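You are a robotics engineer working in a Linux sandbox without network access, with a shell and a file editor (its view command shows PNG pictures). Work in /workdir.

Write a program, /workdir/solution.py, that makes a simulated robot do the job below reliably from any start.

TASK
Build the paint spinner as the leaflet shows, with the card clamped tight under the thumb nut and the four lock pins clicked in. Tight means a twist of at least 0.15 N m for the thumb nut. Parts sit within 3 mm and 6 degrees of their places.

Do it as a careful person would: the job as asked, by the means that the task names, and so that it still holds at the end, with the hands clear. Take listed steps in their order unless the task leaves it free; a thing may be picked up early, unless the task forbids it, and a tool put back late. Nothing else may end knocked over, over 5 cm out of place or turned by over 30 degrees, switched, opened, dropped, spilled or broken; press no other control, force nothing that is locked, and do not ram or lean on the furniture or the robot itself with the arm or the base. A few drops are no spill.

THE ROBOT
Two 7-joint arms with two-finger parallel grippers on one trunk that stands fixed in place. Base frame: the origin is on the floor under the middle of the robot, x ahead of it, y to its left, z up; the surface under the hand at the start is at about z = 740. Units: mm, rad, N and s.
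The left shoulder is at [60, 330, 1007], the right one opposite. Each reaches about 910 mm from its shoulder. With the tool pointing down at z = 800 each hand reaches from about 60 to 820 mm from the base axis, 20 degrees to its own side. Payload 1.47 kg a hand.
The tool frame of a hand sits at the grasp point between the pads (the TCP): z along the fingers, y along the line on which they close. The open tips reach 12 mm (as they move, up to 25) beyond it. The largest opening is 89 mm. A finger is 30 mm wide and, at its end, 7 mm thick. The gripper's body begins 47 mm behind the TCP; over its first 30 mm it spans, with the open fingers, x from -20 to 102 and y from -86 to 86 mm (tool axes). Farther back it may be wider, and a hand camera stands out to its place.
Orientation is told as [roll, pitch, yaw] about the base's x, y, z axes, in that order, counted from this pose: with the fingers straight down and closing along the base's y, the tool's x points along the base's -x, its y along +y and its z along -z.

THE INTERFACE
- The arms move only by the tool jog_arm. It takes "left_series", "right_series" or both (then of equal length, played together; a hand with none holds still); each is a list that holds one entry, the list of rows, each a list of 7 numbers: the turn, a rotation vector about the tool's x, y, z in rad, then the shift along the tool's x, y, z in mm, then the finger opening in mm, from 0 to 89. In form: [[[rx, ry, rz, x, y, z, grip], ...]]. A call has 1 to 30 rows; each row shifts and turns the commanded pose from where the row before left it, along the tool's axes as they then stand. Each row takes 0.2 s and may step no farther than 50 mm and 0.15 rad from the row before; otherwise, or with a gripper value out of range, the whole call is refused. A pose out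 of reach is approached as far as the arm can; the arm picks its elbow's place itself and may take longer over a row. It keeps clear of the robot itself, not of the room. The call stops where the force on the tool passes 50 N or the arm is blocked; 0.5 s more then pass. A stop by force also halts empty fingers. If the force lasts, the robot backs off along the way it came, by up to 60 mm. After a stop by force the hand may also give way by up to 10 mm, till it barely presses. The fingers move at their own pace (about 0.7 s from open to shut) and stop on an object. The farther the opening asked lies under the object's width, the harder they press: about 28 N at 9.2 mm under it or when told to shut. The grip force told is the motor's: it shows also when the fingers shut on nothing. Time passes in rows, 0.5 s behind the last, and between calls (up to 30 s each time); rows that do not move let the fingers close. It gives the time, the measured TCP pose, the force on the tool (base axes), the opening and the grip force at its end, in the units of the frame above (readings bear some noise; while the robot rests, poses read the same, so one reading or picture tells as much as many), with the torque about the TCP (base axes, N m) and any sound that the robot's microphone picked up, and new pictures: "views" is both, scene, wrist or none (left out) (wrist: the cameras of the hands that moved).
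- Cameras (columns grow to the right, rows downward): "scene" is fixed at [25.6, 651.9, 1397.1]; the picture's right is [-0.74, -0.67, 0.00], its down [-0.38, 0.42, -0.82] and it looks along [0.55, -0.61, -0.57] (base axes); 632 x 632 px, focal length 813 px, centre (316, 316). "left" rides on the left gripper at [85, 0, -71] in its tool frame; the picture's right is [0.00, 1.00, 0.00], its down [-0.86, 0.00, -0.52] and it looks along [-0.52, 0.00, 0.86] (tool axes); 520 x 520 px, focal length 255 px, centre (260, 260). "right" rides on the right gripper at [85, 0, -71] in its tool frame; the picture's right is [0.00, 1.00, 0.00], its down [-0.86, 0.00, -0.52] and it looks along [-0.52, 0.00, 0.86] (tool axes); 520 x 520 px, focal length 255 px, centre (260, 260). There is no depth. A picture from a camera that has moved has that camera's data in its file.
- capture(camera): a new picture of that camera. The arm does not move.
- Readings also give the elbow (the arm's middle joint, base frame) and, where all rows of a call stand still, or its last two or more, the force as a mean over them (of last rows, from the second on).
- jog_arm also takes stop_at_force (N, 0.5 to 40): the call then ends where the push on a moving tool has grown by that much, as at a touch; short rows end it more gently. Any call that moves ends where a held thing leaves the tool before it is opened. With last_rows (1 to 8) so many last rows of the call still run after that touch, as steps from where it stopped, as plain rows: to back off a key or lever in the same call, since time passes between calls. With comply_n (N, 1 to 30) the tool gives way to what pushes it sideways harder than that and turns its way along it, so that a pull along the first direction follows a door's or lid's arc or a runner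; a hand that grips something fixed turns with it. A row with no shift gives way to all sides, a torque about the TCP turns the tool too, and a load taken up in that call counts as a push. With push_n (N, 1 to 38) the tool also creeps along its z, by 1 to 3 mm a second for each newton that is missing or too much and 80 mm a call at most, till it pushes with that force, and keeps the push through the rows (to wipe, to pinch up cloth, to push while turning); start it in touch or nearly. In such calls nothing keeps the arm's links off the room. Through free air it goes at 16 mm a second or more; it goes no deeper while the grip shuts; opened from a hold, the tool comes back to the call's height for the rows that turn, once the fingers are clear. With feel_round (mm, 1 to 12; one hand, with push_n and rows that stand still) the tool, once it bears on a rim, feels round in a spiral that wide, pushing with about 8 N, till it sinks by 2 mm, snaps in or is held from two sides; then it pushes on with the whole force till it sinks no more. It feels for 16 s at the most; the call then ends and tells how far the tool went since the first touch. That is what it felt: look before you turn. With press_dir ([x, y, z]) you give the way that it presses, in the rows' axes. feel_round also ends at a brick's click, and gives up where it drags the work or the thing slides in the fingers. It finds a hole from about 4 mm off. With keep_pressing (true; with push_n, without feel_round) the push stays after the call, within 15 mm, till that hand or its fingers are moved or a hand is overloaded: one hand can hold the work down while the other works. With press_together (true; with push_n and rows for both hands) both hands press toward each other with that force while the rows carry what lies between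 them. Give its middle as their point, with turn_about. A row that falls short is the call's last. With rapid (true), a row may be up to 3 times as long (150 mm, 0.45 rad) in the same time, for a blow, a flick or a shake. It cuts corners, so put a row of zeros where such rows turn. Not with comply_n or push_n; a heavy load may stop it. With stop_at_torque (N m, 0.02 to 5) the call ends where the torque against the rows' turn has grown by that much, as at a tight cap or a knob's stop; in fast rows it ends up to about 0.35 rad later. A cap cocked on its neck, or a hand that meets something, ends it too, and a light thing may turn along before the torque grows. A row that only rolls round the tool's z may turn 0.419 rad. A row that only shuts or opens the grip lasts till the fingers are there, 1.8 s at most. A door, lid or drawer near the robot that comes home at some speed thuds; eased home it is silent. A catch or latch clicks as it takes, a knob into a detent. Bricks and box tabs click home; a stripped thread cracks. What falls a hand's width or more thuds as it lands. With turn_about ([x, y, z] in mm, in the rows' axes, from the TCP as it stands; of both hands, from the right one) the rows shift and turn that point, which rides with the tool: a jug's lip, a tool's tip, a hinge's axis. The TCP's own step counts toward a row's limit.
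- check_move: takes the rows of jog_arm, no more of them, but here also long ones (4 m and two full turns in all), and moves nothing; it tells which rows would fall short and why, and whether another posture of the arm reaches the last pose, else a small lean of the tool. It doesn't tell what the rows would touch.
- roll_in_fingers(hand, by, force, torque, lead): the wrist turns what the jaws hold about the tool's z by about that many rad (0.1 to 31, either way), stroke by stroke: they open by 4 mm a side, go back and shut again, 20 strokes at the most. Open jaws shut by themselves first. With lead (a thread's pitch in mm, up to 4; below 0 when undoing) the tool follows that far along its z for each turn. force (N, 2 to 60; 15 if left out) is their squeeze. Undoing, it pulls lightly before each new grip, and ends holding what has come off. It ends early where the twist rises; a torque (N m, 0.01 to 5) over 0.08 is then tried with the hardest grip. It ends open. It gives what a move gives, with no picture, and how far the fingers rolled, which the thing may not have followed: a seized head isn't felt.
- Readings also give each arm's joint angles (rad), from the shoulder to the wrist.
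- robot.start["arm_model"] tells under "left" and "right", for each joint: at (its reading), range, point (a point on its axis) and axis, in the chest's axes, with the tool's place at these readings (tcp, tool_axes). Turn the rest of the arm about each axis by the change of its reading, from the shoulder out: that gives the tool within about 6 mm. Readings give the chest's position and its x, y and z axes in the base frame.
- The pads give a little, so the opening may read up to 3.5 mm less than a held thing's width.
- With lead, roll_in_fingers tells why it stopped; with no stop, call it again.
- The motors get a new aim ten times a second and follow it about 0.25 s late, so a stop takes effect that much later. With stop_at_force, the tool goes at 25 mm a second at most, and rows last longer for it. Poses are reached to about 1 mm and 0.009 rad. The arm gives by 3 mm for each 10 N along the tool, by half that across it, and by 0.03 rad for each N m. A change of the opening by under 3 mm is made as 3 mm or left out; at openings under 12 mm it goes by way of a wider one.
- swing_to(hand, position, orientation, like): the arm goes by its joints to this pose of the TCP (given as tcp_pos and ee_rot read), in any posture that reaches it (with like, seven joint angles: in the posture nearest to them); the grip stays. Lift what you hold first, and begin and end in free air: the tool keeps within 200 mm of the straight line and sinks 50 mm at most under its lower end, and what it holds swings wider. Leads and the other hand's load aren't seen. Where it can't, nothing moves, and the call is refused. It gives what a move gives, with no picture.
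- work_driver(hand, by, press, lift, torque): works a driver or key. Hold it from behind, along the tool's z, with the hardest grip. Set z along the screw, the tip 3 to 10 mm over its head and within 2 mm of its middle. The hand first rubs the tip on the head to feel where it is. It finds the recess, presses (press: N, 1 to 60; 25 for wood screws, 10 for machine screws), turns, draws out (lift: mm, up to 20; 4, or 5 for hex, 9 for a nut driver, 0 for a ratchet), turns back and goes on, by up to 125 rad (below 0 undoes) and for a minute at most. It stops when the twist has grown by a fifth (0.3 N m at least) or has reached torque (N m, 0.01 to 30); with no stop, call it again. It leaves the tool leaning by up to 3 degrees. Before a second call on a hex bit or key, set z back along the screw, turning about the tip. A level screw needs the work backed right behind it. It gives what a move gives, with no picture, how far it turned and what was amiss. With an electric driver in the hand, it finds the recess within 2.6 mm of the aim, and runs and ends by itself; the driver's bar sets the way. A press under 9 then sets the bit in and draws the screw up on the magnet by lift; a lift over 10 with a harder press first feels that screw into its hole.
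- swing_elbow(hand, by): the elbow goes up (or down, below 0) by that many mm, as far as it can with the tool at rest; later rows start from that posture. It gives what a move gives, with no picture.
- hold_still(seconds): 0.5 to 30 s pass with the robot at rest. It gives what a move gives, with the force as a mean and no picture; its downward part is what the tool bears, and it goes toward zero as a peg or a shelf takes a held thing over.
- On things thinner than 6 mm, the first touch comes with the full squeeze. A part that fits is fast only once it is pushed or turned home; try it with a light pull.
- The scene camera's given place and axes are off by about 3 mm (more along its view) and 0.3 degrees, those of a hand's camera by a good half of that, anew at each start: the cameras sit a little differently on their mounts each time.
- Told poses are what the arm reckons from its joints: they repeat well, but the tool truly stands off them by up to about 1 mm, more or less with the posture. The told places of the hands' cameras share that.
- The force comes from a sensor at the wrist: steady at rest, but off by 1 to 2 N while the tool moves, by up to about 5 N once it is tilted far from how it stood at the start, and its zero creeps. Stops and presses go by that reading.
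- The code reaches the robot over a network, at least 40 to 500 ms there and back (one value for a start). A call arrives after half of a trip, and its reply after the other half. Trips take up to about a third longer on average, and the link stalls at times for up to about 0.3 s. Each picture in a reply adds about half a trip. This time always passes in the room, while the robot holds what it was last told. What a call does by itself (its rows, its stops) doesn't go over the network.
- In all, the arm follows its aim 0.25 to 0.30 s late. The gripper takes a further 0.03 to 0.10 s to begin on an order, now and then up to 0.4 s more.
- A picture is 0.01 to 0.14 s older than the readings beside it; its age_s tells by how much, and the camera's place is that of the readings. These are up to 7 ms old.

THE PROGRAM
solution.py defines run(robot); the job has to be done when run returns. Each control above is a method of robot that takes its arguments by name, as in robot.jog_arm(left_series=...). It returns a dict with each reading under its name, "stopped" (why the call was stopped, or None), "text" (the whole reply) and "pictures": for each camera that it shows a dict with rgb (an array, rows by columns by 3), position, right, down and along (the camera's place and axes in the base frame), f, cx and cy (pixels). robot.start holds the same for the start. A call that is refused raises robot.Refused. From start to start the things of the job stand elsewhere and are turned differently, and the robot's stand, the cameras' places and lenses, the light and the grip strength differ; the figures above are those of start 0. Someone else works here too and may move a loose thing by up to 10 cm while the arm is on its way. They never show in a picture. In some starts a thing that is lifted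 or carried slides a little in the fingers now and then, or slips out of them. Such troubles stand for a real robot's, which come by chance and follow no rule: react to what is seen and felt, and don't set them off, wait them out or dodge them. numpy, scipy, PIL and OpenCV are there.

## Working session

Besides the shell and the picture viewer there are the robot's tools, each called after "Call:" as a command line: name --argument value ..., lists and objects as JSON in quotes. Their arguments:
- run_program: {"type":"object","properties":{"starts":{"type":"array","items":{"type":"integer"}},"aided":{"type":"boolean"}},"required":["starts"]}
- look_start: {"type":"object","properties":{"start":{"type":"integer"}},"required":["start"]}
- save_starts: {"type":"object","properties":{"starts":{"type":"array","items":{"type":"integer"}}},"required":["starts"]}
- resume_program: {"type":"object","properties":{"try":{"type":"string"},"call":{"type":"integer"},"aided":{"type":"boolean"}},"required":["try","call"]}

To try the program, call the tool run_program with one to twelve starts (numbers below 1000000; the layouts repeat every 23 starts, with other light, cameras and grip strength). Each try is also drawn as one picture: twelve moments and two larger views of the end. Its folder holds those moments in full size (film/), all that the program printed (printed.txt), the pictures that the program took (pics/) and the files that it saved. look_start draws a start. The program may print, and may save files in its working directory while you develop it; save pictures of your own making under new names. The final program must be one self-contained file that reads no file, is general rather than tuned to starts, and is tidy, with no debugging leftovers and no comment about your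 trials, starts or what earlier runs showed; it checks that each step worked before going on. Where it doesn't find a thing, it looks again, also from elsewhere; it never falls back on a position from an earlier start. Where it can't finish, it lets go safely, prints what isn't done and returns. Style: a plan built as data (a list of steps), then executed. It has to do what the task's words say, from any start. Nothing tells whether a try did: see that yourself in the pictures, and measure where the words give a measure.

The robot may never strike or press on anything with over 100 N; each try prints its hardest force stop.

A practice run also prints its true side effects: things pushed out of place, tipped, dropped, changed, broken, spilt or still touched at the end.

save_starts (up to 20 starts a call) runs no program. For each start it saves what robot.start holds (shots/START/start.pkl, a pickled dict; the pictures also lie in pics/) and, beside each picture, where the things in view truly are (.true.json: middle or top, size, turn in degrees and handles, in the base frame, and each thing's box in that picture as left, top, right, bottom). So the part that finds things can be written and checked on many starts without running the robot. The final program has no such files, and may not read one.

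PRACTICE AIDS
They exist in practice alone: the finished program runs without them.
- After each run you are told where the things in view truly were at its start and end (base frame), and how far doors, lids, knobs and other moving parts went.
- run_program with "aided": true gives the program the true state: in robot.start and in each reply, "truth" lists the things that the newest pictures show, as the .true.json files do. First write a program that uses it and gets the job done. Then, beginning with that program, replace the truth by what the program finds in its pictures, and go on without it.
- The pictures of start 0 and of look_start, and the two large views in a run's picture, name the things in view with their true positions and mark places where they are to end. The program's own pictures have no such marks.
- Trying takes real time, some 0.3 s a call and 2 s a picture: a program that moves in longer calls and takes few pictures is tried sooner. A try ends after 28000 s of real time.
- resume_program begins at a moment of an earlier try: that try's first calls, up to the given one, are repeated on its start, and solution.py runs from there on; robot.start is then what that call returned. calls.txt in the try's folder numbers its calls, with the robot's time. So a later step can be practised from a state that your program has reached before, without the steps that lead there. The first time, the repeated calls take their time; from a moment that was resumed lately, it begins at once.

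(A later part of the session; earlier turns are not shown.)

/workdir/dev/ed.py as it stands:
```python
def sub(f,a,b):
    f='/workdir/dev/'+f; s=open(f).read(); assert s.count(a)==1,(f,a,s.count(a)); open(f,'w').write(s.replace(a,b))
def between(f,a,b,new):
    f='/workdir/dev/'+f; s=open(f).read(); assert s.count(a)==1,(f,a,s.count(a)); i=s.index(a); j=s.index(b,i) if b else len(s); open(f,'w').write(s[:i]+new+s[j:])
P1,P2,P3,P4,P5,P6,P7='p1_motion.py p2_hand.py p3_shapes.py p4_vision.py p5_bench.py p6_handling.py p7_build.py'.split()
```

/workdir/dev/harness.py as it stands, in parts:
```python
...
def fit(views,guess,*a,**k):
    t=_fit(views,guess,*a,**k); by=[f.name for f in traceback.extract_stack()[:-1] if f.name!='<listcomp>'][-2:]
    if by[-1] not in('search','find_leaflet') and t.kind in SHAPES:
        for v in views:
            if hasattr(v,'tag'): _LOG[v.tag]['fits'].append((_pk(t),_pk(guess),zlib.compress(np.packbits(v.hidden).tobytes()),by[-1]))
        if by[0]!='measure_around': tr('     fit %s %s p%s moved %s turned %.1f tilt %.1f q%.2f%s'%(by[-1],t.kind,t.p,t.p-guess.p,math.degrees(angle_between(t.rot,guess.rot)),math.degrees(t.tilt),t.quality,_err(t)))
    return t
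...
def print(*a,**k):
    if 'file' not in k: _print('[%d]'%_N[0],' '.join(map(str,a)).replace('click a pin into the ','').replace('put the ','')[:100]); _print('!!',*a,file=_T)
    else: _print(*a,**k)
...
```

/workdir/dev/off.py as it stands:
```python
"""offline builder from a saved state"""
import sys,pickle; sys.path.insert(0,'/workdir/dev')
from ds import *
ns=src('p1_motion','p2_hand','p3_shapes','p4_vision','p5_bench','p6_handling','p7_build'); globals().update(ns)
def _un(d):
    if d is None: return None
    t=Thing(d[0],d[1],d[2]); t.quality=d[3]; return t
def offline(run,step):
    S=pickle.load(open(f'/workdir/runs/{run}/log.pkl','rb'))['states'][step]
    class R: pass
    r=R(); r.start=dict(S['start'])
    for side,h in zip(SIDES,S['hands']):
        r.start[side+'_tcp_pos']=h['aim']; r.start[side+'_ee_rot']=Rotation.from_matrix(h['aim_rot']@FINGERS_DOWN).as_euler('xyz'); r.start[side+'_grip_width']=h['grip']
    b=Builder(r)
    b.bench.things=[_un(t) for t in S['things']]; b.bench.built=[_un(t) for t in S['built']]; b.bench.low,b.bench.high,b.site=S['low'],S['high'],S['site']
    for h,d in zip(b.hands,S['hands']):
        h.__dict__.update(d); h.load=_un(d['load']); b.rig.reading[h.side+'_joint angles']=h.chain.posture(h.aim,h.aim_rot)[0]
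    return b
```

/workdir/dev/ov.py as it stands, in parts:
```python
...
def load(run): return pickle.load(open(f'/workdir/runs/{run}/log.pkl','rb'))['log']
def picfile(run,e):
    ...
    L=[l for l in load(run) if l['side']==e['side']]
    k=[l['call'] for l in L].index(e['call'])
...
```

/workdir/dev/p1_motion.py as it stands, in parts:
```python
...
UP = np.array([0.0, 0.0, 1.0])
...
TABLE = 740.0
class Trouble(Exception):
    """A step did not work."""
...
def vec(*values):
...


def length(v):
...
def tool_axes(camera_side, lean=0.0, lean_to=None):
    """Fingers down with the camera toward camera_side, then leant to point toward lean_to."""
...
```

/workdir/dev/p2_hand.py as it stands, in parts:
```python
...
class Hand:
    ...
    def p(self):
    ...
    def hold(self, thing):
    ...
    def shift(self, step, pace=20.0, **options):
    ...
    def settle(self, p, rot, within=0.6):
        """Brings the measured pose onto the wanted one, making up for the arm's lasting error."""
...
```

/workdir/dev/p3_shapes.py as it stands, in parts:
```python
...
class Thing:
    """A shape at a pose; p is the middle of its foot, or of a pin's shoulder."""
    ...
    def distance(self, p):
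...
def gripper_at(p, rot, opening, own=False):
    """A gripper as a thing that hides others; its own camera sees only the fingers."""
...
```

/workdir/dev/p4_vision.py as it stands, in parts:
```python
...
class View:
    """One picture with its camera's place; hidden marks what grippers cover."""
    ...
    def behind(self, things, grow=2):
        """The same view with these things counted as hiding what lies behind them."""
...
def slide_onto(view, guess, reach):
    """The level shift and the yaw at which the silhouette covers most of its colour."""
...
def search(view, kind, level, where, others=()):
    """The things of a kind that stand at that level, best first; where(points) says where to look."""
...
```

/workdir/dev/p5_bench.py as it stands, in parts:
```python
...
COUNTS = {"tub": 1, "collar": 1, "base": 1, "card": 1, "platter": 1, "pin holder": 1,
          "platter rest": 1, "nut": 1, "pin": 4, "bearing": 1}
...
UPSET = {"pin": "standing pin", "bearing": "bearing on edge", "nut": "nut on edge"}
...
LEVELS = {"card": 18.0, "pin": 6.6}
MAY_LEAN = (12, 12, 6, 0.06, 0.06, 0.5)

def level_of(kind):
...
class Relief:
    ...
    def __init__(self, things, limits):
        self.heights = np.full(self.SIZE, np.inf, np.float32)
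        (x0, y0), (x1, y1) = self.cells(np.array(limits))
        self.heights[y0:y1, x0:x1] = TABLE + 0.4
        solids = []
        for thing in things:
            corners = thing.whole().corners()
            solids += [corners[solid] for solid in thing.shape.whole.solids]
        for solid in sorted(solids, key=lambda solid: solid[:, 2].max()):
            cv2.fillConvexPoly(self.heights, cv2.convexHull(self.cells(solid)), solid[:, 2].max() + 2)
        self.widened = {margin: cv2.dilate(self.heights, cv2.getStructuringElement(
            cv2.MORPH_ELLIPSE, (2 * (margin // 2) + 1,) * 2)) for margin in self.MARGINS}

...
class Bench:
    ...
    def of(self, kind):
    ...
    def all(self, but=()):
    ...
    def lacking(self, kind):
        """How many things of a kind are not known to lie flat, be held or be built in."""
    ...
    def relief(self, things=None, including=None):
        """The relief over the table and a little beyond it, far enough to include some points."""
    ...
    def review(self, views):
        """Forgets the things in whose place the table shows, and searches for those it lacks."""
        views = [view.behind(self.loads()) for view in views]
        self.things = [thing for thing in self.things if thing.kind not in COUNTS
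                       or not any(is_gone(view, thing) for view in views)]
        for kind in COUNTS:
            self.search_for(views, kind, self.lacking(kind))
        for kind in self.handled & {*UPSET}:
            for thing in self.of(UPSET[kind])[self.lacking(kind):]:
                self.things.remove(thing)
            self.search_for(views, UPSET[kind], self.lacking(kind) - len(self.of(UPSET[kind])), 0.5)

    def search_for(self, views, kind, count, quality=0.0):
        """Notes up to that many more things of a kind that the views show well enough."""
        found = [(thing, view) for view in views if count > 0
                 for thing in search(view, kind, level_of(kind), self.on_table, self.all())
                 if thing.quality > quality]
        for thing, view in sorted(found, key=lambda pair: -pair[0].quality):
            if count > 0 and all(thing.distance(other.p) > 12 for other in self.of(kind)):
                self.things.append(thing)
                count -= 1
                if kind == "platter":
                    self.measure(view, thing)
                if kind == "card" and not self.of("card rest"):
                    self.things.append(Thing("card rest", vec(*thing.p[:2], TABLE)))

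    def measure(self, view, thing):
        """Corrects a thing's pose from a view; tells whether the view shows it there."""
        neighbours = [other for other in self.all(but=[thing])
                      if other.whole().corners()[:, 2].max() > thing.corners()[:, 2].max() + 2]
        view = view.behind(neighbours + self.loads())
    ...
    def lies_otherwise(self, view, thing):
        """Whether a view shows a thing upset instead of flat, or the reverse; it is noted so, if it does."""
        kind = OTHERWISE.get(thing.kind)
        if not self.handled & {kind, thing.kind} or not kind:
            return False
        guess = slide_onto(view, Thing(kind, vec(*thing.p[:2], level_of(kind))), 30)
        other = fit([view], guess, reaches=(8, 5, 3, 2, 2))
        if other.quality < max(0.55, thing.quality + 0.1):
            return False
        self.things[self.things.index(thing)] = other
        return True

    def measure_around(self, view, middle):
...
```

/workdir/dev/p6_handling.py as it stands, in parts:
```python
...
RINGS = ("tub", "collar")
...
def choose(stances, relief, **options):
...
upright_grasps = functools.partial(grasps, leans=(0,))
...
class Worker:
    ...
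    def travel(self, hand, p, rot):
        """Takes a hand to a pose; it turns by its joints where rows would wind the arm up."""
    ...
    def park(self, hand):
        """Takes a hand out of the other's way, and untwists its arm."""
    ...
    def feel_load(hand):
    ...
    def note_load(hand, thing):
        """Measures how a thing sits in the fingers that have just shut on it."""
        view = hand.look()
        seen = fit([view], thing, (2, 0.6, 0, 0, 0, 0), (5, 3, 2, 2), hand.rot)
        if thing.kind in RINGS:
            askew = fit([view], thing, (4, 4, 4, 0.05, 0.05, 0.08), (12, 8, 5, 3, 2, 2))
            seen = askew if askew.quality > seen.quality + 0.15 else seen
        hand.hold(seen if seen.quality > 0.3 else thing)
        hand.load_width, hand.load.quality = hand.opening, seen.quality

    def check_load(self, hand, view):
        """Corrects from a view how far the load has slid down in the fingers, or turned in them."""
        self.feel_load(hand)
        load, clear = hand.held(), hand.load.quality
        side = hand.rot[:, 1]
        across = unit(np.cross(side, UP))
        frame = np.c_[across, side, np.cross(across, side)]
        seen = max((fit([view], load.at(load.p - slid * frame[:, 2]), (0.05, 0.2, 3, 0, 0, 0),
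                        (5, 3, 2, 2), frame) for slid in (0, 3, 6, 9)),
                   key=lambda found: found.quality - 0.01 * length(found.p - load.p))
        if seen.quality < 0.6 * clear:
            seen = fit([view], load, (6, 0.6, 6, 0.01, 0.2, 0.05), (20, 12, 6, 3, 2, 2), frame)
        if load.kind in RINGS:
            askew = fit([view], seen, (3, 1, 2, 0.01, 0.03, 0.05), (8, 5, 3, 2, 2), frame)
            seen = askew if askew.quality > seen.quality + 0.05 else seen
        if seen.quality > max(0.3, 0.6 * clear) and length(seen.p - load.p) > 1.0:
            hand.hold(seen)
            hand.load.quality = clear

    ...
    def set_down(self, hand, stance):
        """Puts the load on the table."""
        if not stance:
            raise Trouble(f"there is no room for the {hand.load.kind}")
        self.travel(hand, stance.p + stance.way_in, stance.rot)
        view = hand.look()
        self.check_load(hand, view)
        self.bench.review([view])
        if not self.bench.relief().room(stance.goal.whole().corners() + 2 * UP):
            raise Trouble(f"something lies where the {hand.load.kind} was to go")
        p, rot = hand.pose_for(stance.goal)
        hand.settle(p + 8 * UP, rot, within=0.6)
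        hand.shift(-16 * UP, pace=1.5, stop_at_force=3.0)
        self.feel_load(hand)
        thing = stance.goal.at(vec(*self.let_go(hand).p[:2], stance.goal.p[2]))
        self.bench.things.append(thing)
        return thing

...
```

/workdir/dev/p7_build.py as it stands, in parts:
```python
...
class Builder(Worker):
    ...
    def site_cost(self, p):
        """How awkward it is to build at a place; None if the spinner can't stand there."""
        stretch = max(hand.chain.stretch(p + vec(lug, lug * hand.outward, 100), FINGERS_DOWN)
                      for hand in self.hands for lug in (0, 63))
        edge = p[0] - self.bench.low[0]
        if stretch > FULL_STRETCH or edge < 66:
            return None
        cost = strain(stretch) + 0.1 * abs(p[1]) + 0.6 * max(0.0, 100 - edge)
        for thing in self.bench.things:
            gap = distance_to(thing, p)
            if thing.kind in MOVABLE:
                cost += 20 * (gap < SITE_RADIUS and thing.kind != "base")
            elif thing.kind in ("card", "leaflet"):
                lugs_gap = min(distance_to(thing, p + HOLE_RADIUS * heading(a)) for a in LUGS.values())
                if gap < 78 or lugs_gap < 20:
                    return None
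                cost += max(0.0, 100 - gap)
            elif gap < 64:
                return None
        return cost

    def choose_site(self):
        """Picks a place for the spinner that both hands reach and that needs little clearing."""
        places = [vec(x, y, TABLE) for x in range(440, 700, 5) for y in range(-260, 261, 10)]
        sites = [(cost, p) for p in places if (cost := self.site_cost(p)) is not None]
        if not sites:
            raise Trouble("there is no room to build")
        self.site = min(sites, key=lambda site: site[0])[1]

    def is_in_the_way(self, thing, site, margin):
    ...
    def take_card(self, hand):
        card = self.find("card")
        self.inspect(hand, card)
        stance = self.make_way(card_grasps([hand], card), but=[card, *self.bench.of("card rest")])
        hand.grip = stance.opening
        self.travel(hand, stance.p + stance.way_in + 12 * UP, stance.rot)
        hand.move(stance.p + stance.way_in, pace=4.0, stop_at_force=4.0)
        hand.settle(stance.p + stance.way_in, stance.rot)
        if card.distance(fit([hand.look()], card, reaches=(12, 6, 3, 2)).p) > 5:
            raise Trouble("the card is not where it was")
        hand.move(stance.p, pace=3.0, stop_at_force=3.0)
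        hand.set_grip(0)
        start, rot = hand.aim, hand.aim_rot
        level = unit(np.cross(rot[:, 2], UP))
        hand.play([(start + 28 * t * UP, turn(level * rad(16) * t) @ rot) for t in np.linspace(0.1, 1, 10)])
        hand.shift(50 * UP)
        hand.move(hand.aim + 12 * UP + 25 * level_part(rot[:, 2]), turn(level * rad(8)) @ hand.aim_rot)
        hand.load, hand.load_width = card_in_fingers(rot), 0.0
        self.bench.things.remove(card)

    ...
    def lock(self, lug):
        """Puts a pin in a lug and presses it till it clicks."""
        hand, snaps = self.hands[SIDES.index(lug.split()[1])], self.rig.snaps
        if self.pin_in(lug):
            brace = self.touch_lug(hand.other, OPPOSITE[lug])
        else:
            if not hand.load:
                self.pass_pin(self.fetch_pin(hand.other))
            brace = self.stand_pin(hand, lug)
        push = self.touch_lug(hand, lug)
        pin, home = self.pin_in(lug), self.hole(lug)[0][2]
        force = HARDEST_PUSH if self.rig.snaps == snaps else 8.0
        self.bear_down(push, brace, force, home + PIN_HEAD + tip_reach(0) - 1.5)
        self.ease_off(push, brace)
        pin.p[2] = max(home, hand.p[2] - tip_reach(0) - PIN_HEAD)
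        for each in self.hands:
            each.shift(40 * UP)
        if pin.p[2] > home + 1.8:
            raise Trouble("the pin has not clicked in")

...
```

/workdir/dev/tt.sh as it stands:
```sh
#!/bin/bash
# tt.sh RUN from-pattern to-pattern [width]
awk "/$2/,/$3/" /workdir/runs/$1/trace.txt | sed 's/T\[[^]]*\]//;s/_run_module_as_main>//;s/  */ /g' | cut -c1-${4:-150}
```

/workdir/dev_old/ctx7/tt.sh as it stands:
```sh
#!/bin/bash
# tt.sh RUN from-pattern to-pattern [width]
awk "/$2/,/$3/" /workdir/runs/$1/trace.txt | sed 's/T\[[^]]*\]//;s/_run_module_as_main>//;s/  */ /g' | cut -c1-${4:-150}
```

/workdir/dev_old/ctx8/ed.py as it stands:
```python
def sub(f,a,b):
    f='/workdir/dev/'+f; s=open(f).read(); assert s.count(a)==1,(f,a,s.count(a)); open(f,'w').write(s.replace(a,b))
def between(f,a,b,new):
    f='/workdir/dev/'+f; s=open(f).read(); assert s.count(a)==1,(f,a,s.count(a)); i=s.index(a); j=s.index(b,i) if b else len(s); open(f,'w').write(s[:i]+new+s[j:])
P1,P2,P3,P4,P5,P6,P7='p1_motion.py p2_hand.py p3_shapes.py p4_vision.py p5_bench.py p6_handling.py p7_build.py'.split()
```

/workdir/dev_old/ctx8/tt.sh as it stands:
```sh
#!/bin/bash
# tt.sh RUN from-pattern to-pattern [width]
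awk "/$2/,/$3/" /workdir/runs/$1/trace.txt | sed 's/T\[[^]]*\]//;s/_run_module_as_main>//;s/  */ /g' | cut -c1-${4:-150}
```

```bash
cd /workdir/dev; python3 ov.py 049_start68 3 400 27:0 27:full 049_start67/8:full; grep -h "thing pin holder\|thing platter rest\|thing card " ../runs/04[379]_*/trace.txt | awk '{print}' | sed -E 's/\[[^]]*\] yaw/yaw/' | python3 -c "
import sys,re,numpy as np,collections
d=collections.defaultdict(list)
for l in sys.stdin:
    m=re.match(r'\s+thing (.*) yaw \S+ q(\S+)\s+err \[([^\]]*)\]',l)
    if m: e=np.array(m[3].split(),float); d[m[1]].append((round(float(np.hypot(*e[:2])),1),float(m[2])))
for k,v in d.items(): print(k,sorted(v)[::-1][:10],len(v))
"; grep -h "thing\|site" ../runs/049_start67/trace.txt | head -16; grep -h "fit take_card" ../runs/04[379]_*/trace.txt | sed -E 's/.*moved/moved/' | cut -c1-80 | sort | uniq | head -50
```

```text
card [(3.2, 1.0), (2.3, 1.0), (2.2, 1.0), (2.1, 1.0), (1.7, 1.0), (1.6, 0.99), (1.5, 1.0), (1.3, 1.0), (1.3, 1.0), (1.3, 1.0)] 36
card rest [(3.2, 0.0), (2.3, 0.0), (2.2, 0.0), (2.1, 0.0), (1.7, 0.0), (1.6, 0.0), (1.5, 0.0), (1.3, 0.0), (1.3, 0.0), (1.3, 0.0)] 36
pin holder [(3.2, 0.81), (3.0, 0.86), (3.0, 0.81), (2.7, 0.81), (2.3, 0.85), (2.1, 0.98), (2.1, 0.96), (2.1, 0.94), (2.1, 0.86), (2.1, 0.84)] 36
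platter rest [(4.6, 0.41), (3.0, 0.3), (3.0, 0.28), (2.2, 0.86), (2.1, 0.37), (2.0, 0.51), (1.9, 0.74), (1.8, 0.72), (1.8, 0.69), (1.8, 0.26)] 32
   thing leaflet [892.62 -43.13 740.  ] yaw -5 q0.73 
   thing tub [646.92 173.39 740.  ] yaw -11 q0.77  err [-0.1  0.4  0. ] tilt0 dyaw -0.2
   thing collar [ 650.66 -327.42  740.  ] yaw -17 q0.71  err [-0.3  1.6  0.4] tilt0 dyaw 0.1
   thing base [610.84 -34.64 740.  ] yaw 0 q0.90  err [-0.2 -0.6  0. ] tilt0
   thing card [ 454.02 -210.16  758.  ] yaw 0 q1.00  err [-1.   0.8 -0.4] tilt0
   thing card rest [ 454.02 -210.16  740.  ] yaw 0 q0.00  err [-1.   0.8  0. ] tilt0
   thing platter [435.02 235.68 740.  ] yaw 0 q1.00  err [ 1.  -0.3  0. ] tilt0
   thing pin holder [452.08 -48.72 740.  ] yaw -89 q0.81  err [-2.9  1.3  0. ] tilt0 dyaw 0.8
   thing platter rest [455.29 125.25 740.  ] yaw 0 q0.71  err [0.3 0.2 0. ] tilt0
   thing nut [ 373.86 -320.12  740.  ] yaw 0 q0.83  err [-1.1 -0.1  0.2] tilt0
   thing pin [ 467.47 -305.47  746.6 ] yaw -26 q0.71  err [-1.1  0.8 -0.4] tilt90 dyaw 0.4
   thing pin [419.78  60.19 746.6 ] yaw 55 q0.69  err [-2.6  1.7 -0.4] tilt90 dyaw 0.8
   thing pin [ 355.51 -118.58  746.6 ] yaw 84 q0.67  err [-2.6  0.8 -0.4] tilt90 dyaw 1.1
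   thing pin [ 412.06 -433.46  746.6 ] yaw -31 q0.66  err [-0.5  0.9 -0.4] tilt90 dyaw -2.8
   thing bearing [599.73 334.9  740.  ] yaw 0 q0.99  err [-0.3 -0.1  0. ] tilt0
   site [535.   0. 740.]
moved [ 0.04 -0.23  0.  ] turned 0.0 tilt 0.0 q0.75 err [-0.1 -1.8 -0.4] tilt0
moved [ 1.38 -0.08  0.  ] turned 0.0 tilt 0.0 q0.84 err [ 1.9  0.4 -0.4] tilt0
moved [-0.01  7.28  0.  ] turned 0.0 tilt 0.0 q0.66 err [-0.9  6.8 -0.4] tilt0
moved [-0.04  7.    0.  ] turned 0.0 tilt 0.0 q0.73 err [-0.8  6.7 -0.4] tilt0
moved [-0.14  7.19  0.  ] turned 0.0 tilt 0.0 q0.72 err [-0.7  7.  -0.4] tilt0
moved [-0.25  7.31  0.  ] turned 0.0 tilt 0.0 q0.67 err [-1.   7.  -0.4] tilt0
moved [-0.32  6.87  0.  ] turned 0.0 tilt 0.0 q0.67 err [-0.9  6.7 -0.4] tilt0
moved [-0.39  3.86  0.  ] turned 0.0 tilt 0.0 q0.89 err [-1.3  3.9 -0.4] tilt0
moved [-0.4   7.07  0.  ] turned 0.0 tilt 0.0 q0.74 err [-0.9  6.8 -0.4] tilt0
moved [-0.48  2.91  0.  ] turned 0.0 tilt 0.0 q0.84 err [-0.7  3.  -0.4] tilt0
moved [-0.56  0.37  0.  ] turned 0.0 tilt 0.0 q0.86 err [ 0.3 -0.1 -0.4] tilt0
moved [-0.56  2.23  0.  ] turned 0.0 tilt 0.0 q0.89 err [-1.1  2.5 -0.4] tilt0
moved [-0.7  2.3  0. ] turned 0.0 tilt 0.0 q0.84 err [-1.6  2.3 -0.4] tilt0
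moved [-0.75  3.57  0.  ] turned 0.0 tilt 0.0 q0.89 err [-0.2  3.5 -0.4] tilt0
moved [-0.94  1.48  0.  ] turned 0.0 tilt 0.0 q0.85 err [-1.2  0.5 -0.4] tilt0
moved [-0.94  3.2   0.  ] turned 0.0 tilt 0.0 q0.88 err [-1.2  2.8 -0.4] tilt0
moved [-1.04  2.35  0.  ] turned 0.0 tilt 0.0 q0.85 err [-1.3  2.4 -0.4] tilt0
moved [-1.31  3.93  0.  ] turned 0.0 tilt 0.0 q0.86 err [-0.8  2.9 -0.4] tilt0
moved [-1.4   1.35  0.  ] turned 0.0 tilt 0.0 q0.84 err [-1.7  2.5 -0.4] tilt0
moved [-1.44  1.04  0.  ] turned 0.0 tilt 0.0 q0.83 err [-0.5  0.3 -0.4] tilt0
moved [-1.54  1.9   0.  ] turned 0.0 tilt 0.0 q0.89 err [-1.3  1.7 -0.4] tilt0
moved [-1.61  2.29  0.  ] turned 0.0 tilt 0.0 q0.90 err [-1.2  3.1 -0.4] tilt0
moved [-1.76  2.18  0.  ] turned 0.0 tilt 0.0 q0.93 err [-2.4  2.8 -0.4] tilt0
moved [-1.84  1.36  0.  ] turned 0.0 tilt 0.0 q0.74 err [-1.9  0.7 -0.4] tilt0
moved [-2.53  1.19  0.  ] turned 0.0 tilt 0.0 q0.87 err [-2.2  0.9 -0.4] tilt0
moved [0.01 6.48 0.  ] turned 0.0 tilt 0.0 q0.79 err [-0.9  6.2 -0.4] tilt0
moved [0.02 2.34 0.  ] turned 0.0 tilt 0.0 q0.88 err [ 0.   2.3 -0.4] tilt0
moved [0.13 2.24 0.  ] turned 0.0 tilt 0.0 q0.96 err [-0.1  2.1 -0.4] tilt0
moved [0.15 2.61 0.  ] turned 0.0 tilt 0.0 q0.91 err [-0.3  2.3 -0.4] tilt0
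moved [0.19 3.48 0.  ] turned 0.0 tilt 0.0 q0.86 err [-0.1  2.8 -0.4] tilt0
moved [0.25 6.81 0.  ] turned 0.0 tilt 0.0 q0.69 err [-1.   6.9 -0.4] tilt0
moved [0.27 1.91 0.  ] turned 0.0 tilt 0.0 q0.89 err [ 0.1  2.2 -0.4] tilt0
moved [0.27 2.3  0.  ] turned 0.0 tilt 0.0 q0.91 err [ 1.3  1.8 -0.4] tilt0
moved [0.29 2.84 0.  ] turned 0.0 tilt 0.0 q0.91 err [ 0.   3.3 -0.4] tilt0
moved [0.36 2.49 0.  ] turned 0.0 tilt 0.0 q0.89 err [-0.   2.8 -0.4] tilt0
moved [0.37 2.76 0.  ] turned 0.0 tilt 0.0 q0.86 err [ 0.6  3.1 -0.4] tilt0
moved [0.38 1.56 0.  ] turned 0.0 tilt 0.0 q0.80 err [-0.5  1.  -0.4] tilt0
moved [0.41 3.25 0.  ] turned 0.0 tilt 0.0 q0.87 err [ 0.3  3.4 -0.4] tilt0
moved [0.6  2.46 0.  ] turned 0.0 tilt 0.0 q0.87 err [ 1.1  2.6 -0.4] tilt0
moved [0.63 1.72 0.  ] turned 0.0 tilt 0.0 q0.89 err [ 0.6  2.4 -0.4] tilt0
```

View /workdir/tmp/a.png

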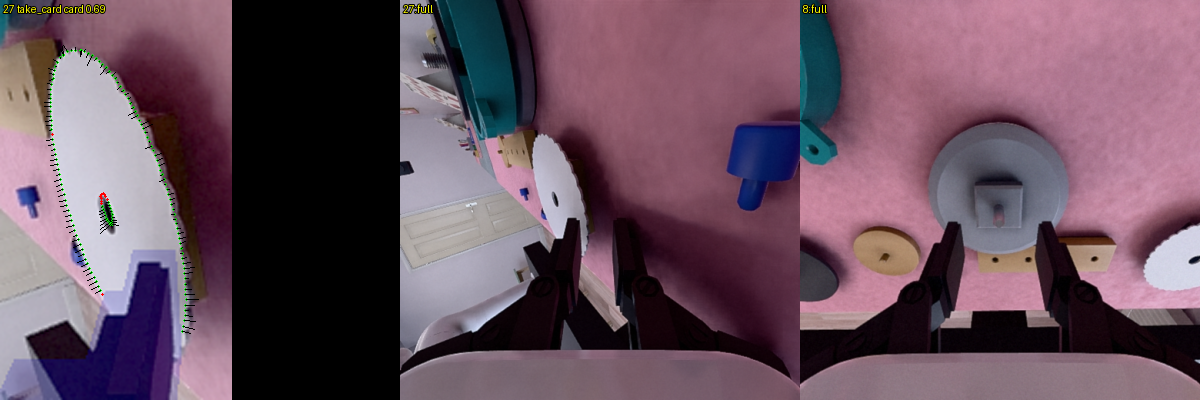

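```bash
cd /workdir; dev/tt.sh 049_start63 "STEP 4" "end 4" 150 | grep -v "genexpr" | head -64 | tail -50; grep -h -A1 "held thing left\|slipped out" runs/04[379]_*/trace.txt | grep "^ .*left the" | sed -E 's/^ +[0-9]+ [0-9]+s//; s/ F\[.*\] (heard|stopped)/ \1/' | cut -c1-130
```

```text
 120 190s l look_over>travel>follow p[521.1 30.4 949.5] w0.0 F[-0.1 0. -0.3] q[ 0.6 0.1 0. 2.1 -0.3 0.7 0.8] 
 look #20 call 122 left q[ 0.59 0.1 0.04 2.06 -0.32 0.71 0.85]
 123 196s l overlook>travel>follow p[ 469.1 260. 1018.9] w0.0 F[ 0. -0.1 -0.2] q[ 0.4 -0.4 -0.2 2.3 -0.1 1. 0.3] 
 look #21 call 125 left q[ 0.4 -0.38 -0.19 2.32 -0.14 0.99 0.29]
 126 200s l overlook>travel>follow p[ 660.3 219.8 1019.9] w0.0 F[-0.3 -0.1 -0.4] q[ 0.4 0.1 -0.2 1.9 -0.1 0.6 0.3] 
 look #22 call 128 left q[ 0.38 0.13 -0.19 1.92 -0.12 0.62 0.28]
 129 206s l park>travel>follow p[499.7 418.8 960.1] w0.0 F[ 0.1 -0.1 -0.1] q[ 0.2 -0.1 -0.4 2.1 -0. 1.1 -0.2] 
 130 208s r overlook>travel>follow p[ 469.1 -260.2 1019.8] w23.2 F[0.4 0.1 0.1] q[ 0.5 -0.4 -0.3 2.3 -0.2 1. 0.3] 
 look #23 call 132 right q[ 0.52 -0.39 -0.29 2.31 -0.18 1. 0.32]
 133 213s r overlook>travel>follow p[ 659.8 -219.4 1019.3] w23.2 F[ 0.6 -0.1 -0.3] q[ 0.5 0.1 -0.3 1.9 -0.1 0.6 0.3] 
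 look #24 call 135 right q[ 0.5 0.13 -0.31 1.93 -0.1 0.61 0.27]
 136 218s r park>travel>follow p[ 499. -419.5 960.7] w23.2 F[0.6 0.5 0. ] q[ 0.3 -0.1 -0.5 2.1 -0. 1.1 -0.2] 
 137 222s l take>travel>follow p[564.1 335.5 819.7] w23.9 F[ 0.1 0.2 -0.2] q[ 0.3 0.3 -0.3 2.1 0.2 0.7 -0.1] 
 look #25 call 139 left q[ 0.3 0.33 -0.32 2.09 0.16 0.73 -0.12]
 fit measure platter p[565.31 335.8 741.16] moved [ 1.18 -0.48 1.16] turned 0.7 tilt 0.7 q0.99 err [ 0.1 -1.1 1.2] tilt0
 fit measure platter p[565.31 335.8 741.16] moved [0.45 0.75 1.16] turned 0.7 tilt 0.7 q0.99 err [ 0.1 -1.1 1.2] tilt0
 fit measure platter p[564.8 335.87 740. ] moved [-0.51 0.07 0. ] turned 0.0 tilt 0.0 q0.99 err [-0.2 -1.1 0. ] tilt0
 140 226s l find>set_aside>take p[564.9 335.1 783.2] w23.9 F[0.3 0.3 0. ] q[ 0.3 0.4 -0.3 2.1 0.2 0.7 -0.2] 
 141 227s l set_aside>take>set_grip p[565. 335. 783.5] w11.5 F[0.3 0. 0.2] q[ 0.3 0.4 -0.3 2.1 0.2 0.7 -0.2] 
 look #26 call 143 left q[ 0.28 0.41 -0.29 2.1 0.2 0.65 -0.15]
 fit note_load platter p[564.92 335.17 740. ] moved [ 0.12 0.17 -0. ] turned 0.0 tilt 0.0 q0.78 err [-0.1 -0.8 0. ] tilt0
 144 230s l set_aside>take>shift p[565.3 334.4 806.3] w0.0 F[ 0. 0.1 -0.3] q[ 0.3 0.4 -0.3 2.1 0.2 0.7 -0.1] stopped in row 3 (left hand): the held th
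!! put the bearing on the spindle: the platter slipped out of the fingers
 145 233s l look_over>travel>follow p[545.7 334.4 950. ] w0.0 F[ 0.3 0.3 -0.2] q[ 0.3 -0.1 -0.3 2.4 -0.1 0.6 0.1] 
 look #27 call 147 left q[ 0.33 -0.14 -0.33 2.37 -0.08 0.56 0.05]
 fit measure platter p[565.08 333.68 741.71] moved [ 0.02 -0.03 1.71] turned 0.2 tilt 0.2 q0.99 err [ 0.1 -1.3 1.7] tilt0
 fit measure platter p[565.08 333.68 741.7 ] moved [1.16 1.1 1.7 ] turned 0.2 tilt 0.2 q0.99 err [ 0.1 -1.3 1.7] tilt0
 fit measure platter p[565.06 333.71 740. ] moved [-0.02 0.03 0. ] turned 0.0 tilt 0.0 q1.00 err [ 0.1 -1.3 0. ] tilt0
 148 237s l overlook>travel>follow p[ 470. 260.2 1019.8] w0.0 F[ 0.3 0.1 -0.3] q[ 0.4 -0.4 -0.2 2.3 -0.1 1. 0.3] 
 look #28 call 150 left q[ 0.37 -0.37 -0.16 2.31 -0.13 0.99 0.28]
 151 242s l overlook>travel>follow p[ 660. 219.6 1019.5] w0.0 F[ 0.3 0.7 -0.4] q[ 0.4 0.1 -0.2 1.9 -0.1 0.6 0.3] 
 look #29 call 153 left q[ 0.36 0.13 -0.15 1.92 -0.14 0.62 0.3 ]
 154 247s l park>travel>follow p[499.6 419.6 960.5] w0.0 F[ 0.6 0.1 -0.3] q[ 0.1 -0.1 -0.3 2.1 -0. 1.1 -0.2] 
 155 250s r overlook>travel>follow p[ 469.3 -260.1 1020.2] w23.2 F[0.5 0.2 0. ] q[ 0.4 -0.4 -0.2 2.3 -0.1 1. 0.3] 
 look #30 call 157 right q[ 0.38 -0.37 -0.17 2.31 -0.13 1. 0.27]
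 158 254s r overlook>travel>follow p[ 660.3 -219.5 1019.7] w23.2 F[ 0.4 -0.1 0.4] q[ 0.4 0.1 -0.2 1.9 -0.1 0.6 0.3] 
 look #31 call 160 right q[ 0.37 0.13 -0.17 1.92 -0.12 0.62 0.28]
 161 259s r park>travel>follow p[ 499.4 -420. 959.8] w23.2 F[ 0.6 0.1 -0.1] q[ 0.1 -0.1 -0.3 2.1 -0. 1.1 -0.2] 
 162 263s l take>travel>follow p[565.2 332.9 819.2] w23.9 F[0.4 0.3 0.1] q[ 0.3 0.3 -0.3 2.1 0.1 0.7 -0.1] 
 look #32 call 164 left q[ 0.25 0.33 -0.27 2.09 0.13 0.74 -0.1 ]
 fit measure platter p[565.43 333.65 741.11] moved [ 0.37 -0.06 1.11] turned 0.5 tilt 0.5 q0.99 err [ 0.3 -1.3 1.1] tilt0
 fit measure platter p[565.43 333.65 741.11] moved [0.37 0.56 1.11] turned 0.5 tilt 0.5 q0.99 err [ 0.3 -1.3 1.1] tilt0
 fit measure platter p[564.98 333.75 740. ] moved [-0.45 0.1 0. ] turned 0.0 tilt 0.0 q0.99 err [-0. -1.2 0. ] tilt0
 165 267s l find>set_aside>take p[564.9 333.7 783.8] w23.9 F[0.3 0.2 0.1] q[ 0.2 0.4 -0.2 2.1 0.2 0.7 -0.1] 
 166 269s l set_aside>take>set_grip p[564.7 333.7 783.6] w11.2 F[0. 0.2 0.2] q[ 0.2 0.4 -0.2 2.1 0.2 0.7 -0.1] 
 look #33 call 168 left q[ 0.23 0.41 -0.25 2.1 0.16 0.65 -0.12]
 fit note_load platter p[564.92 333.75 740. ] moved [-0.06 0.05 -0. ] turned 0.0 tilt 0.0 q0.82 err [-0.1 -1.3 0. ] tilt0
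 169 272s l set_aside>take>shift p[564.7 333.8 805.9] w11.2 F[ 0.5 0.2 -0.5] q[ 0.2 0.4 -0.3 2.1 0.1 0.7 -0.1] 
 170 275s l set_down>travel>follow p[659.3 471.8 813.4] w11.2 F[ 0.2 0.2 -0.6] q[-0. 0.7 -0.3 1.6 0.2 0.9 -0.4] 
 look #34 call 172 left q[-0.02 0.67 -0.26 1.57 0.21 0.92 -0.35]
 r seat>travel>follow p[ 483.5 -407.7  790.1] w0.0 stopped in row 1 (right hand): the held thing left the tool; the commanded pose
 r stand_pin>travel>follow p[547.8  81.4 883.3] w0.0 heard: thud | stopped in row 9 (right hand): the held thing left the tool; th
 r seat>travel>follow p[402.7 -46.6 812. ] w0.0 stopped in row 5 (right hand): the held thing left the tool; the commanded pose is
 l take_for>take>shift p[507.2 154.2 806.2] w0.0 stopped in row 3 (left hand): the held thing left the tool; the commanded pose is
 l seat>travel>follow p[529.4 127.6 847.1] w0.0 stopped in row 5 (left hand): the held thing left the tool; the commanded pose is 
 r take_for>take>shift p[ 736.9 -130.7  788.5] w0.0 stopped in row 3 (right hand): the held thing left the tool; the commanded pos
 r pass_pin>travel>follow p[ 505.  -244.1  821.9] w0.0 stopped in row 16 (right hand): the held thing left the tool; the commanded
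 l pass_pin>travel>follow p[490.6 272.1 853.3] w0.0 heard: thud | stopped in row 14 (left hand): the held thing left the tool; the
 r set_down>travel>follow p[600.9 -29.  847.1] w0.0 stopped in row 4 (right hand): the held thing left the tool; the commanded pos
 l take_for>take>shift p[446.2 101.9 813.8] w0.0 stopped in row 3 (left hand): the held thing left the tool; the commanded pose is
 l seat>travel>follow p[549.4 248.3 817.5] w0.0 stopped in row 7 (left hand): the held thing left the tool; the commanded pose is 
 l pass_pin>travel>follow p[683.8 169.5 824.5] w0.0 stopped in row 13 (left hand): the held thing left the tool; the commanded pos
 l seat>travel>follow p[608.3 355.5 819.7] w0.0 stopped in row 8 (left hand): the held thing left the tool; the commanded pose is 
 l seat>travel>follow p[541.9  30.4 849.6] w0.0 stopped in row 16 (left hand): the held thing left the tool; the commanded pose is
 l set_aside>take>shift p[565.3 334.4 806.3] w0.0 stopped in row 3 (left hand): the held thing left the tool; the commanded pose i
 l look_over>travel>follow p[483.9 504.9 800. ] w0.0 stopped in row 1 (left hand): the held thing left the tool; the commanded pos
```

```bash
cd /workdir; dev/tt.sh 049_start66 "STEP 10" "end 11" 120 | grep -E "^!!| (l|r) (_run_module_as_main>)?(lock|carry_out>lock)>bear_down|lock>ease" | sed -E 's/q\[[^]]*\]//' | awk '{ if ($0 ~ /^!!/ || $0 ~ /snap|stopped/) {print prev2; print prev; print}; prev2=prev; prev=$0 }' | head -40; grep "snap\|blocked" runs/049_start66/trace.txt | sed -E 's/T\[[^]]*\]//; s/q\[[^]]*\]//' | cut -c1-170
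```

```text
 477 749s l lock>ease_off>move_together p[703.5 59.3 837.9] w0.0 F[-0.6 -0.3 3.1]  stops 
 477 749s r lock>ease_off>move_together p[579.1 -64.9 821.2] w0.0 F[-1.8 0.2 3.6]  stops
!! click a pin into the far left lug: the pin has not clicked in
 580 905s l lock>ease_off>move_together p[580.4 64.7 820.3] w0.0 F[0.2 0.2 0.3]  stops s
 580 905s r lock>ease_off>move_together p[700.6 -65.5 834.1] w0.0 F[0.3 1.3 1.1]  stops so
!! click a pin into the far right lug: the pin has not clicked in
 613 958s l lock>ease_off>move_together p[579.9 65.2 820.4] w0.0 F[-1.7 -0.5 3.2]  stops
 613 958s r lock>ease_off>move_together p[701.7 -65.1 833.8] w0.0 F[-1.9 0.4 3.9]  stops s
!! click a pin into the far right lug: the pin has not clicked in
   476 747s l lock>bear_down>move_together p[703.1  59.7 837.8] w0.0 F[-1.4  0.   2.8]   stops so far: 1 | stopped in row 6 (left hand): the arm was blocked; the commande
   476 747s r lock>bear_down>move_together p[578.9 -65.2 821.2] w0.0 F[-1.1  0.8  1.9]   stops so far: 1 | stopped in row 6 (left hand): the arm was blocked; the commande
   502 783s l lock>bear_down>move_together p[704.8  61.7 832.8] w0.0 F[ 4.8  1.9 10.5]   heard: snap | stops so far: 1
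   502 783s r lock>bear_down>move_together p[579.7 -64.6 821.5] w0.0 F[-0.8  1.9  8.8]   heard: snap | stops so far: 1
   565 883s l stand_pin>bear_down>move_together p[580.   64.3 820.2] w0.0 F[-0.2  1.3 10.4]   heard: snap | stops so far: 1
   565 883s r stand_pin>bear_down>move_together p[701.6 -64.5 826. ] w13.9 F[ 2.5  1.  16.3]   heard: snap | stops so far: 1
   612 956s l lock>bear_down>move_together p[579.8  65.2 820.4] w0.0 F[-2.4 -0.2  3.8]   stops so far: 2 | stopped in row 6 (right hand): the arm was blocked; the command
   612 956s r lock>bear_down>move_together p[701.4 -65.3 833.7] w0.0 F[-2.9 -0.1  4.7]   stops so far: 2 | stopped in row 6 (right hand): the arm was blocked; the command
   646 1009s l lock>bear_down>move_together p[580.4  65.  820.3] w0.0 F[-1.3  0.4  2.1]   stops so far: 3 | stopped in row 6 (right hand): the arm was blocked; the comman
   646 1009s r lock>bear_down>move_together p[702.1 -64.9 833.7] w0.0 F[-2.4  0.2  4.3]   stops so far: 3 | stopped in row 6 (right hand): the arm was blocked; the comman
   705 1104s l stand_pin>bear_down>move_together p[580.   63.6 825.5] w13.9 F[ 1.9 -0.6 12. ]   heard: snap | stops so far: 3
   705 1104s r stand_pin>bear_down>move_together p[703.  -64.5 833.5] w0.0 F[-0.9  0.1  9.2]   heard: snap | stops so far: 3
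   815 1279s l lock>bear_down>move_together p[704.   62.3 832.4] w0.0 F[ 0.   0.9 11.1]   heard: snap | stops so far: 3
   815 1279s r lock>bear_down>move_together p[581.1 -63.9 833.3] w0.0 F[ 1.2  0.8 19.1]   heard: snap | stops so far: 3
```

```bash
cd /workdir; awk '$1>=466 && $1<=503 && $3=="l"' runs/049_start66/trace.txt | sed -E 's/q\[[^]]*\]//; s/T\[[^]]*\]//; s/  +/ /g' | cut -c1-130; cat > dev/t_snap.py <<'E'
import sys,re,glob
for pat in sys.argv[1:]:
  for f in sorted(glob.glob('/workdir/runs/'+pat+'/trace.txt')):
    out=[];side=None;mx=0
    for l in open(f):
        if l.startswith('== STEP'): side=l.split()[-4][0]; mx=0
        m=re.match(r'\s+(\d+) \d+s ([lr]) (\S+) p\[([^\]]*)\] w\S+ F\[([^\]]*)\]',l)
        if m and m[2]==side and 'bear_down' in m[3]:
            if 'snap' in l: out.append('%d'%mx); mx=0
            elif 'blocked' in l: out.append('B%d'%mx); mx=0
            else: mx=max(mx,float(m[5].split()[2]))
    if out: print(f.split('/')[-2][1:].replace('_start',':'),*out,end=' | ')
E
python3 dev/t_snap.py '04[379]*'
```

```text
 466 728s l lock>bear_down>move_together p[702.3 59.8 837.6] w0.0 F[ 0.1 0.5 18.1] 
 467 730s l lock>bear_down>move_together p[702.1 60.1 837.5] w0.0 F[ 0.9 0.7 19.6] 
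 468 732s l lock>bear_down>move_together p[702.3 60.1 837.4] w0.0 F[ 0.2 0.9 22. ] 
 469 733s l lock>bear_down>move_together p[703.3 59.3 837.3] w0.0 F[ 1.2 0.7 24.9] 
 470 735s l lock>bear_down>move_together p[703.2 59.3 837.2] w0.0 F[ 1.8 0.9 26.7] 
 471 737s l lock>bear_down>move_together p[703.2 59.6 837.1] w0.0 F[ 1.3 0.7 28.8] 
 472 739s l lock>bear_down>move_together p[703.1 59.6 837.1] w0.0 F[ 1.8 1.1 30.7] 
 473 741s l lock>bear_down>move_together p[702.9 60. 837. ] w0.0 F[ 1.2 0.8 33.8] 
 474 743s l lock>bear_down>move_together p[702.9 60.1 836.9] w0.0 F[ 1.4 1.5 36.4] 
 475 745s l lock>bear_down>move_together p[703. 59.7 836.9] w0.0 F[ 0.9 1.5 38.8] 
 476 747s l lock>bear_down>move_together p[703.1 59.7 837.8] w0.0 F[-1.4 0. 2.8] stops so far: 1 | stopped in row 6 (left hand): t
 477 749s l lock>ease_off>move_together p[703.5 59.3 837.9] w0.0 F[-0.6 -0.3 3.1] stops so far: 1
 478 750s l _run_module_as_main>lock>shift p[703.4 59.6 876.4] w0.0 F[ 0. 0.1 -0.1] stops so far: 1
 486 760s l touch_lug>travel>follow p[706.2 59.4 860.7] w22.0 F[0. 0.3 0.3] stops so far: 1
 489 763s l lock>touch_lug>set_grip p[705.8 60.2 860.9] w0.0 F[-0.1 0. -0.3] stops so far: 1
 490 764s l lock>touch_lug>settle p[703.5 59.8 841.2] w0.0 F[ 0. 0.1 -0.1] stops so far: 1
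 491 765s l lock>touch_lug>settle p[703.9 61.2 840.8] w0.0 F[-0.1 0.2 -0.4] stops so far: 1
 492 766s l lock>touch_lug>settle p[703.6 61. 840.4] w0.0 F[-0.3 0.2 0.1] stops so far: 1
 493 767s l lock>touch_lug>settle p[704.2 60.2 840.5] w0.0 F[ 0. 0. -0.2] stops so far: 1
 495 770s l lock>touch_lug>shift p[704. 60.2 838. ] w0.0 F[-0.3 0.2 -0.2] stops so far: 1 | stopped in row 8 (left hand): F; 
 496 772s l lock>bear_down>move_together p[704.2 60.2 837.9] w0.0 F[0.5 0.2 1.5] stops so far: 1
 497 774s l lock>bear_down>move_together p[703.9 60.3 837.8] w0.0 F[0.7 0.8 3.7] stops so far: 1
 498 776s l lock>bear_down>move_together p[703.7 61.2 837.6] w0.0 F[0.9 0.6 6.6] stops so far: 1
 499 778s l lock>bear_down>move_together p[704.3 60.7 837.3] w0.0 F[1.5 1.4 9. ] stops so far: 1
 500 780s l lock>bear_down>move_together p[704.1 61.5 837.2] w0.0 F[ 2.4 1.5 11.3] stops so far: 1
 501 781s l lock>bear_down>move_together p[704.3 61.3 836.3] w0.0 F[ 2.8 2. 12.8] stops so far: 1
 502 783s l lock>bear_down>move_together p[704.8 61.7 832.8] w0.0 F[ 4.8 1.9 10.5] heard: snap | stops so far: 1
 503 785s l lock>ease_off>move_together p[704.6 61.4 832.8] w0.0 F[0.4 0.5 2.6] stops so far: 1
43:23 20 25 16 15 | 43:25 21 20 12 18 | 43:26 26 23 14 24 | 43:29 12 17 16 23 | 43:32 25 22 17 12 | 43:33 11 11 23 12 | 43:35 24 22 23 15 | 43:36 24 25 26 23 | 47:24 21 18 23 | 47:30 21 15 15 | 47:39 20 13 24 12 | 47:41 24 25 23 10 | 47:43 20 25 16 | 47:44 21 27 21 13 | 47:48 22 24 16 20 | 47:51 11 20 18 15 | 47:55 16 22 21 17 | 47:57 19 24 23 | 47:60 23 14 15 20 | 47:61 17 26 19 20 | 49:62 23 23 12 24 | 49:64 22 8 22 13 | 49:65 14 16 19 17 | 49:66 B38 12 18 B40 B38 14 21 | 49:69 24 13 22 | 49:70 19 23 17 14 | 49:71 15 22 12 18 | 49:73 20 23 11 14 | 
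```

```bash
cd /workdir/dev; cat > _e.py <<'E'
from ed import *
sub(P5,'''MAY_LEAN =''','''# half the length and width, and the height, of the flat tops on which a small part may land
PERCHES = {"pin holder": (72, 20, 16.0), "platter rest": (35, 35, 8.2), "card": (52, 52, 1.2),
           "platter": (50, 50, 16.6), "tub": (50, 50, 4.5)}
MAY_LEAN =''')
sub(P5,'''solid[:, 2].max() + 2)''','''solid[:, 2].max() + 1.5)''')
between(P5,'''        for kind in COUNTS:
            self.search_for(''','''        for thing, view in sorted(found''','''        for kind in COUNTS:
            self.search_for(views, kind, self.lacking(kind))
        perches = sorted((thing for thing in self.all() if thing.kind in PERCHES),
                         key=lambda thing: -thing.p[2] - PERCHES[thing.kind][2])
        for kind in self.handled & {*UPSET}:
            for perch in perches:
                self.search_for(views, kind, self.lacking(kind), 0.5, perch)
            for thing in self.of(UPSET[kind])[self.lacking(kind):]:
                self.things.remove(thing)
            for perch in (None, *perches):
                count = self.lacking(kind) - len(self.of(UPSET[kind]))
                self.search_for(views, UPSET[kind], count, 0.5, perch)

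    def search_for(self, views, kind, count, quality=0.0, perch=None):
        """Notes up to that many more things of a kind that the views show on the table, or on a perch."""
        def on_perch(points):
            return (np.abs((points - perch.p) @ perch.rot)[..., :2] < PERCHES[perch.kind][:2]).all(axis=-1)

        level, where, others = level_of(kind), self.on_table, self.all()
        if perch:
            level += perch.p[2] + PERCHES[perch.kind][2] - TABLE
            where, others = on_perch, [thing for thing in others if thing.shape.radius < 20]
        found = [(thing, view) for view in views if count > 0
                 for thing in search(view, kind, level, where, others) if thing.quality > quality]
''')
sub(P5,'''        guess = slide_onto(view, Thing(kind, vec(*thing.p[:2], level_of(kind))), 30)''',
'''        guess = slide_onto(view, Thing(kind, thing.p + (level_of(kind) - level_of(thing.kind)) * UP), 30)''')
sub(P6,'''        hand.hold(seen if seen.quality > 0.3 else thing)''','''        hand.hold(seen if seen.quality > (0.3 if thing.kind in RINGS else 0.6) else thing)''')
sub(P6,'''        if seen.quality > max(0.3, 0.6 * clear) and length(seen.p - load.p) > 1.0:''',
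'''        moved = (seen.p - load.p) @ frame
        if seen.quality > max(0.3, 0.6 * clear) and (moved[2] < -1.5 or length(moved[:2]) > 1.0):''')
sub(P6,'''        hand.settle(p + 8 * UP, rot, within=0.6)
        hand.shift(-16 * UP, pace=1.5, stop_at_force=3.0)
        self.feel_load(hand)
''','''        hand.settle(p + 22 * UP, rot, within=0.8)
        if not hand.shift(-16 * UP, pace=3.0, stop_at_force=3.0):
            hand.shift(-14 * UP, pace=1.5, stop_at_force=3.0)
        self.feel_load(hand)
        if hand.p[2] > p[2] + 4:
            hand.shift(stance.way_in)
            raise Trouble(f"the {hand.load.kind} met something above the table")
''')
sub(P7,'''        if card.distance(fit([hand.look()], card, reaches=(12, 6, 3, 2)).p) > 5:''',
'''        seen = fit([hand.look()], card, (30, 30, 2, 0, 0, 0), (12, 6, 3, 2))
        if seen.quality < 0.3 or seen.distance(card.p) > 10:''')
sub(P7,'''            elif gap < 64:
                return None
        return cost

    def choose_site(self):
        """Picks a place for the spinner that both hands reach and that needs little clearing."""
        places =''','''            elif gap < 64:
                return None
            else:
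                cost += 0.5 * max(0.0, 72 - gap)
        return cost

    def best_site(self):
        """The place for the spinner that both hands reach and that needs least clearing."""
        places =''')
sub(P7,'''        self.site = min(sites, key=lambda site: site[0])[1]
''','''        return min(sites, key=lambda site: site[0])[1]

    def choose_site(self):
        """Settles on a site after a closer look at what stands round it."""
        site = self.best_site()
        hand = self.hands[int(site[1] < 0)]
        self.park(hand.other)
        self.travel(hand, site + vec(-110, 0, 150), tool_axes(0.0))
        self.bench.measure_around(hand.look(), Thing("base", site))
        self.site = self.best_site()
''')
sub(P7,'''        if pin.p[2] > home + 1.8:''','''        if pin.p[2] > home + 2.7:''')
E
python3 _e.py; cat > _t.py <<'E'
from off import *
import ov
def rev(run,step,look,kind,drop=None):
    b=offline(run,step); L=ov.load(run); e=L[look]
    rgb=np.array(ov.Image.open(ov.picfile(run,e)).convert('RGB'))
    v=View(dict(rgb=rgb,f=e['f'],cx=e['centre'][0]+.5,cy=e['centre'][1]+.5),e['eye'],e['axes']); v.hidden[435:]=True; v=v.behind([gripper_at(*e['hand'],True)],3)
    b.bench.things=[t for t in b.bench.things if t.kind!=kind and t.kind not in UPSET.values()]; b.bench.handled={kind}
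    b.bench.review([v])
    r=[t for t in b.bench.things if t.kind in (kind,UPSET[kind])]
    print(run,look,[(t.kind,np.round(t.p,1),round(t.quality,2)) for t in r])
    return b,r
for look in (20,21,22,23,24):
    b,r=rev('049_start63',4,look,'bearing')
    for t in r:
        s=choose(upright_grasps(b.hands,t),b.bench.relief(b.bench.all([t]))) if t.kind=='bearing' else None
        print('   ',s and (s.hand.side,s.p))
E
python3 _t.py
```

```text
049_start63 20 [('bearing', array([550.9,  96.1, 756. ]), np.float64(1.0))]
    ('left', array([550.92,  96.08, 782.95]))
049_start63 21 [('bearing', array([552. ,  96.2, 756. ]), np.float64(0.96))]
    ('left', array([552.04,  96.24, 782.95]))
049_start63 22 [('bearing', array([551.7,  95.1, 756. ]), np.float64(0.94))]
    ('left', array([551.74,  95.06, 782.95]))
049_start63 23 []
049_start63 24 [('bearing', array([550.6,  97.8, 756. ]), np.float64(0.95))]
    ('left', array([550.65,  97.81, 782.95]))
```

```bash
cd /workdir/dev; cat > _t.py <<'E'
from off import *
import ov,collections
for run in ('049_start62','049_start64','049_start66','049_start70'):
    D=pickle.load(open(f'/workdir/runs/{run}/log.pkl','rb')); L=D['log']; S=D['states']
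    for step,kind in ((4,'bearing'),(7,'nut'),(11,'pin'),(13,'pin')):
        looks=[i for i,e in enumerate(L) if S[step]['call']<e['call']<S[step+1]['call']][:5]
        for look in looks:
            e=L[look]; b=offline(run,step)
            rgb=np.array(ov.Image.open(ov.picfile(run,e)).convert('RGB'))
            v=View(dict(rgb=rgb,f=e['f'],cx=e['centre'][0]+.5,cy=e['centre'][1]+.5),e['eye'],e['axes']); v.hidden[435:]=True; v=v.behind([gripper_at(*e['hand'],True)],3)
            if e['hand'][2]<33 and e['by'][0] not in('sight','touch_lug'): continue
            before=list(b.bench.things); b.bench.handled={kind}; COUNTS[kind]+=1
            b.bench.review([v]); COUNTS[kind]-=1
            r=[t for t in b.bench.things if t not in before]
            if r: print(run,step,look,e['by'],[(t.kind,np.round(t.p),round(t.quality,2)) for t in r])
E
time python3 _t.py
```

```text
049_start62 4 20 ['take', 'sight'] [('bearing', array([607., 423., 740.]), np.float64(0.95))]
real	0m4.741s
user	0m4.424s
sys	0m0.223s
```

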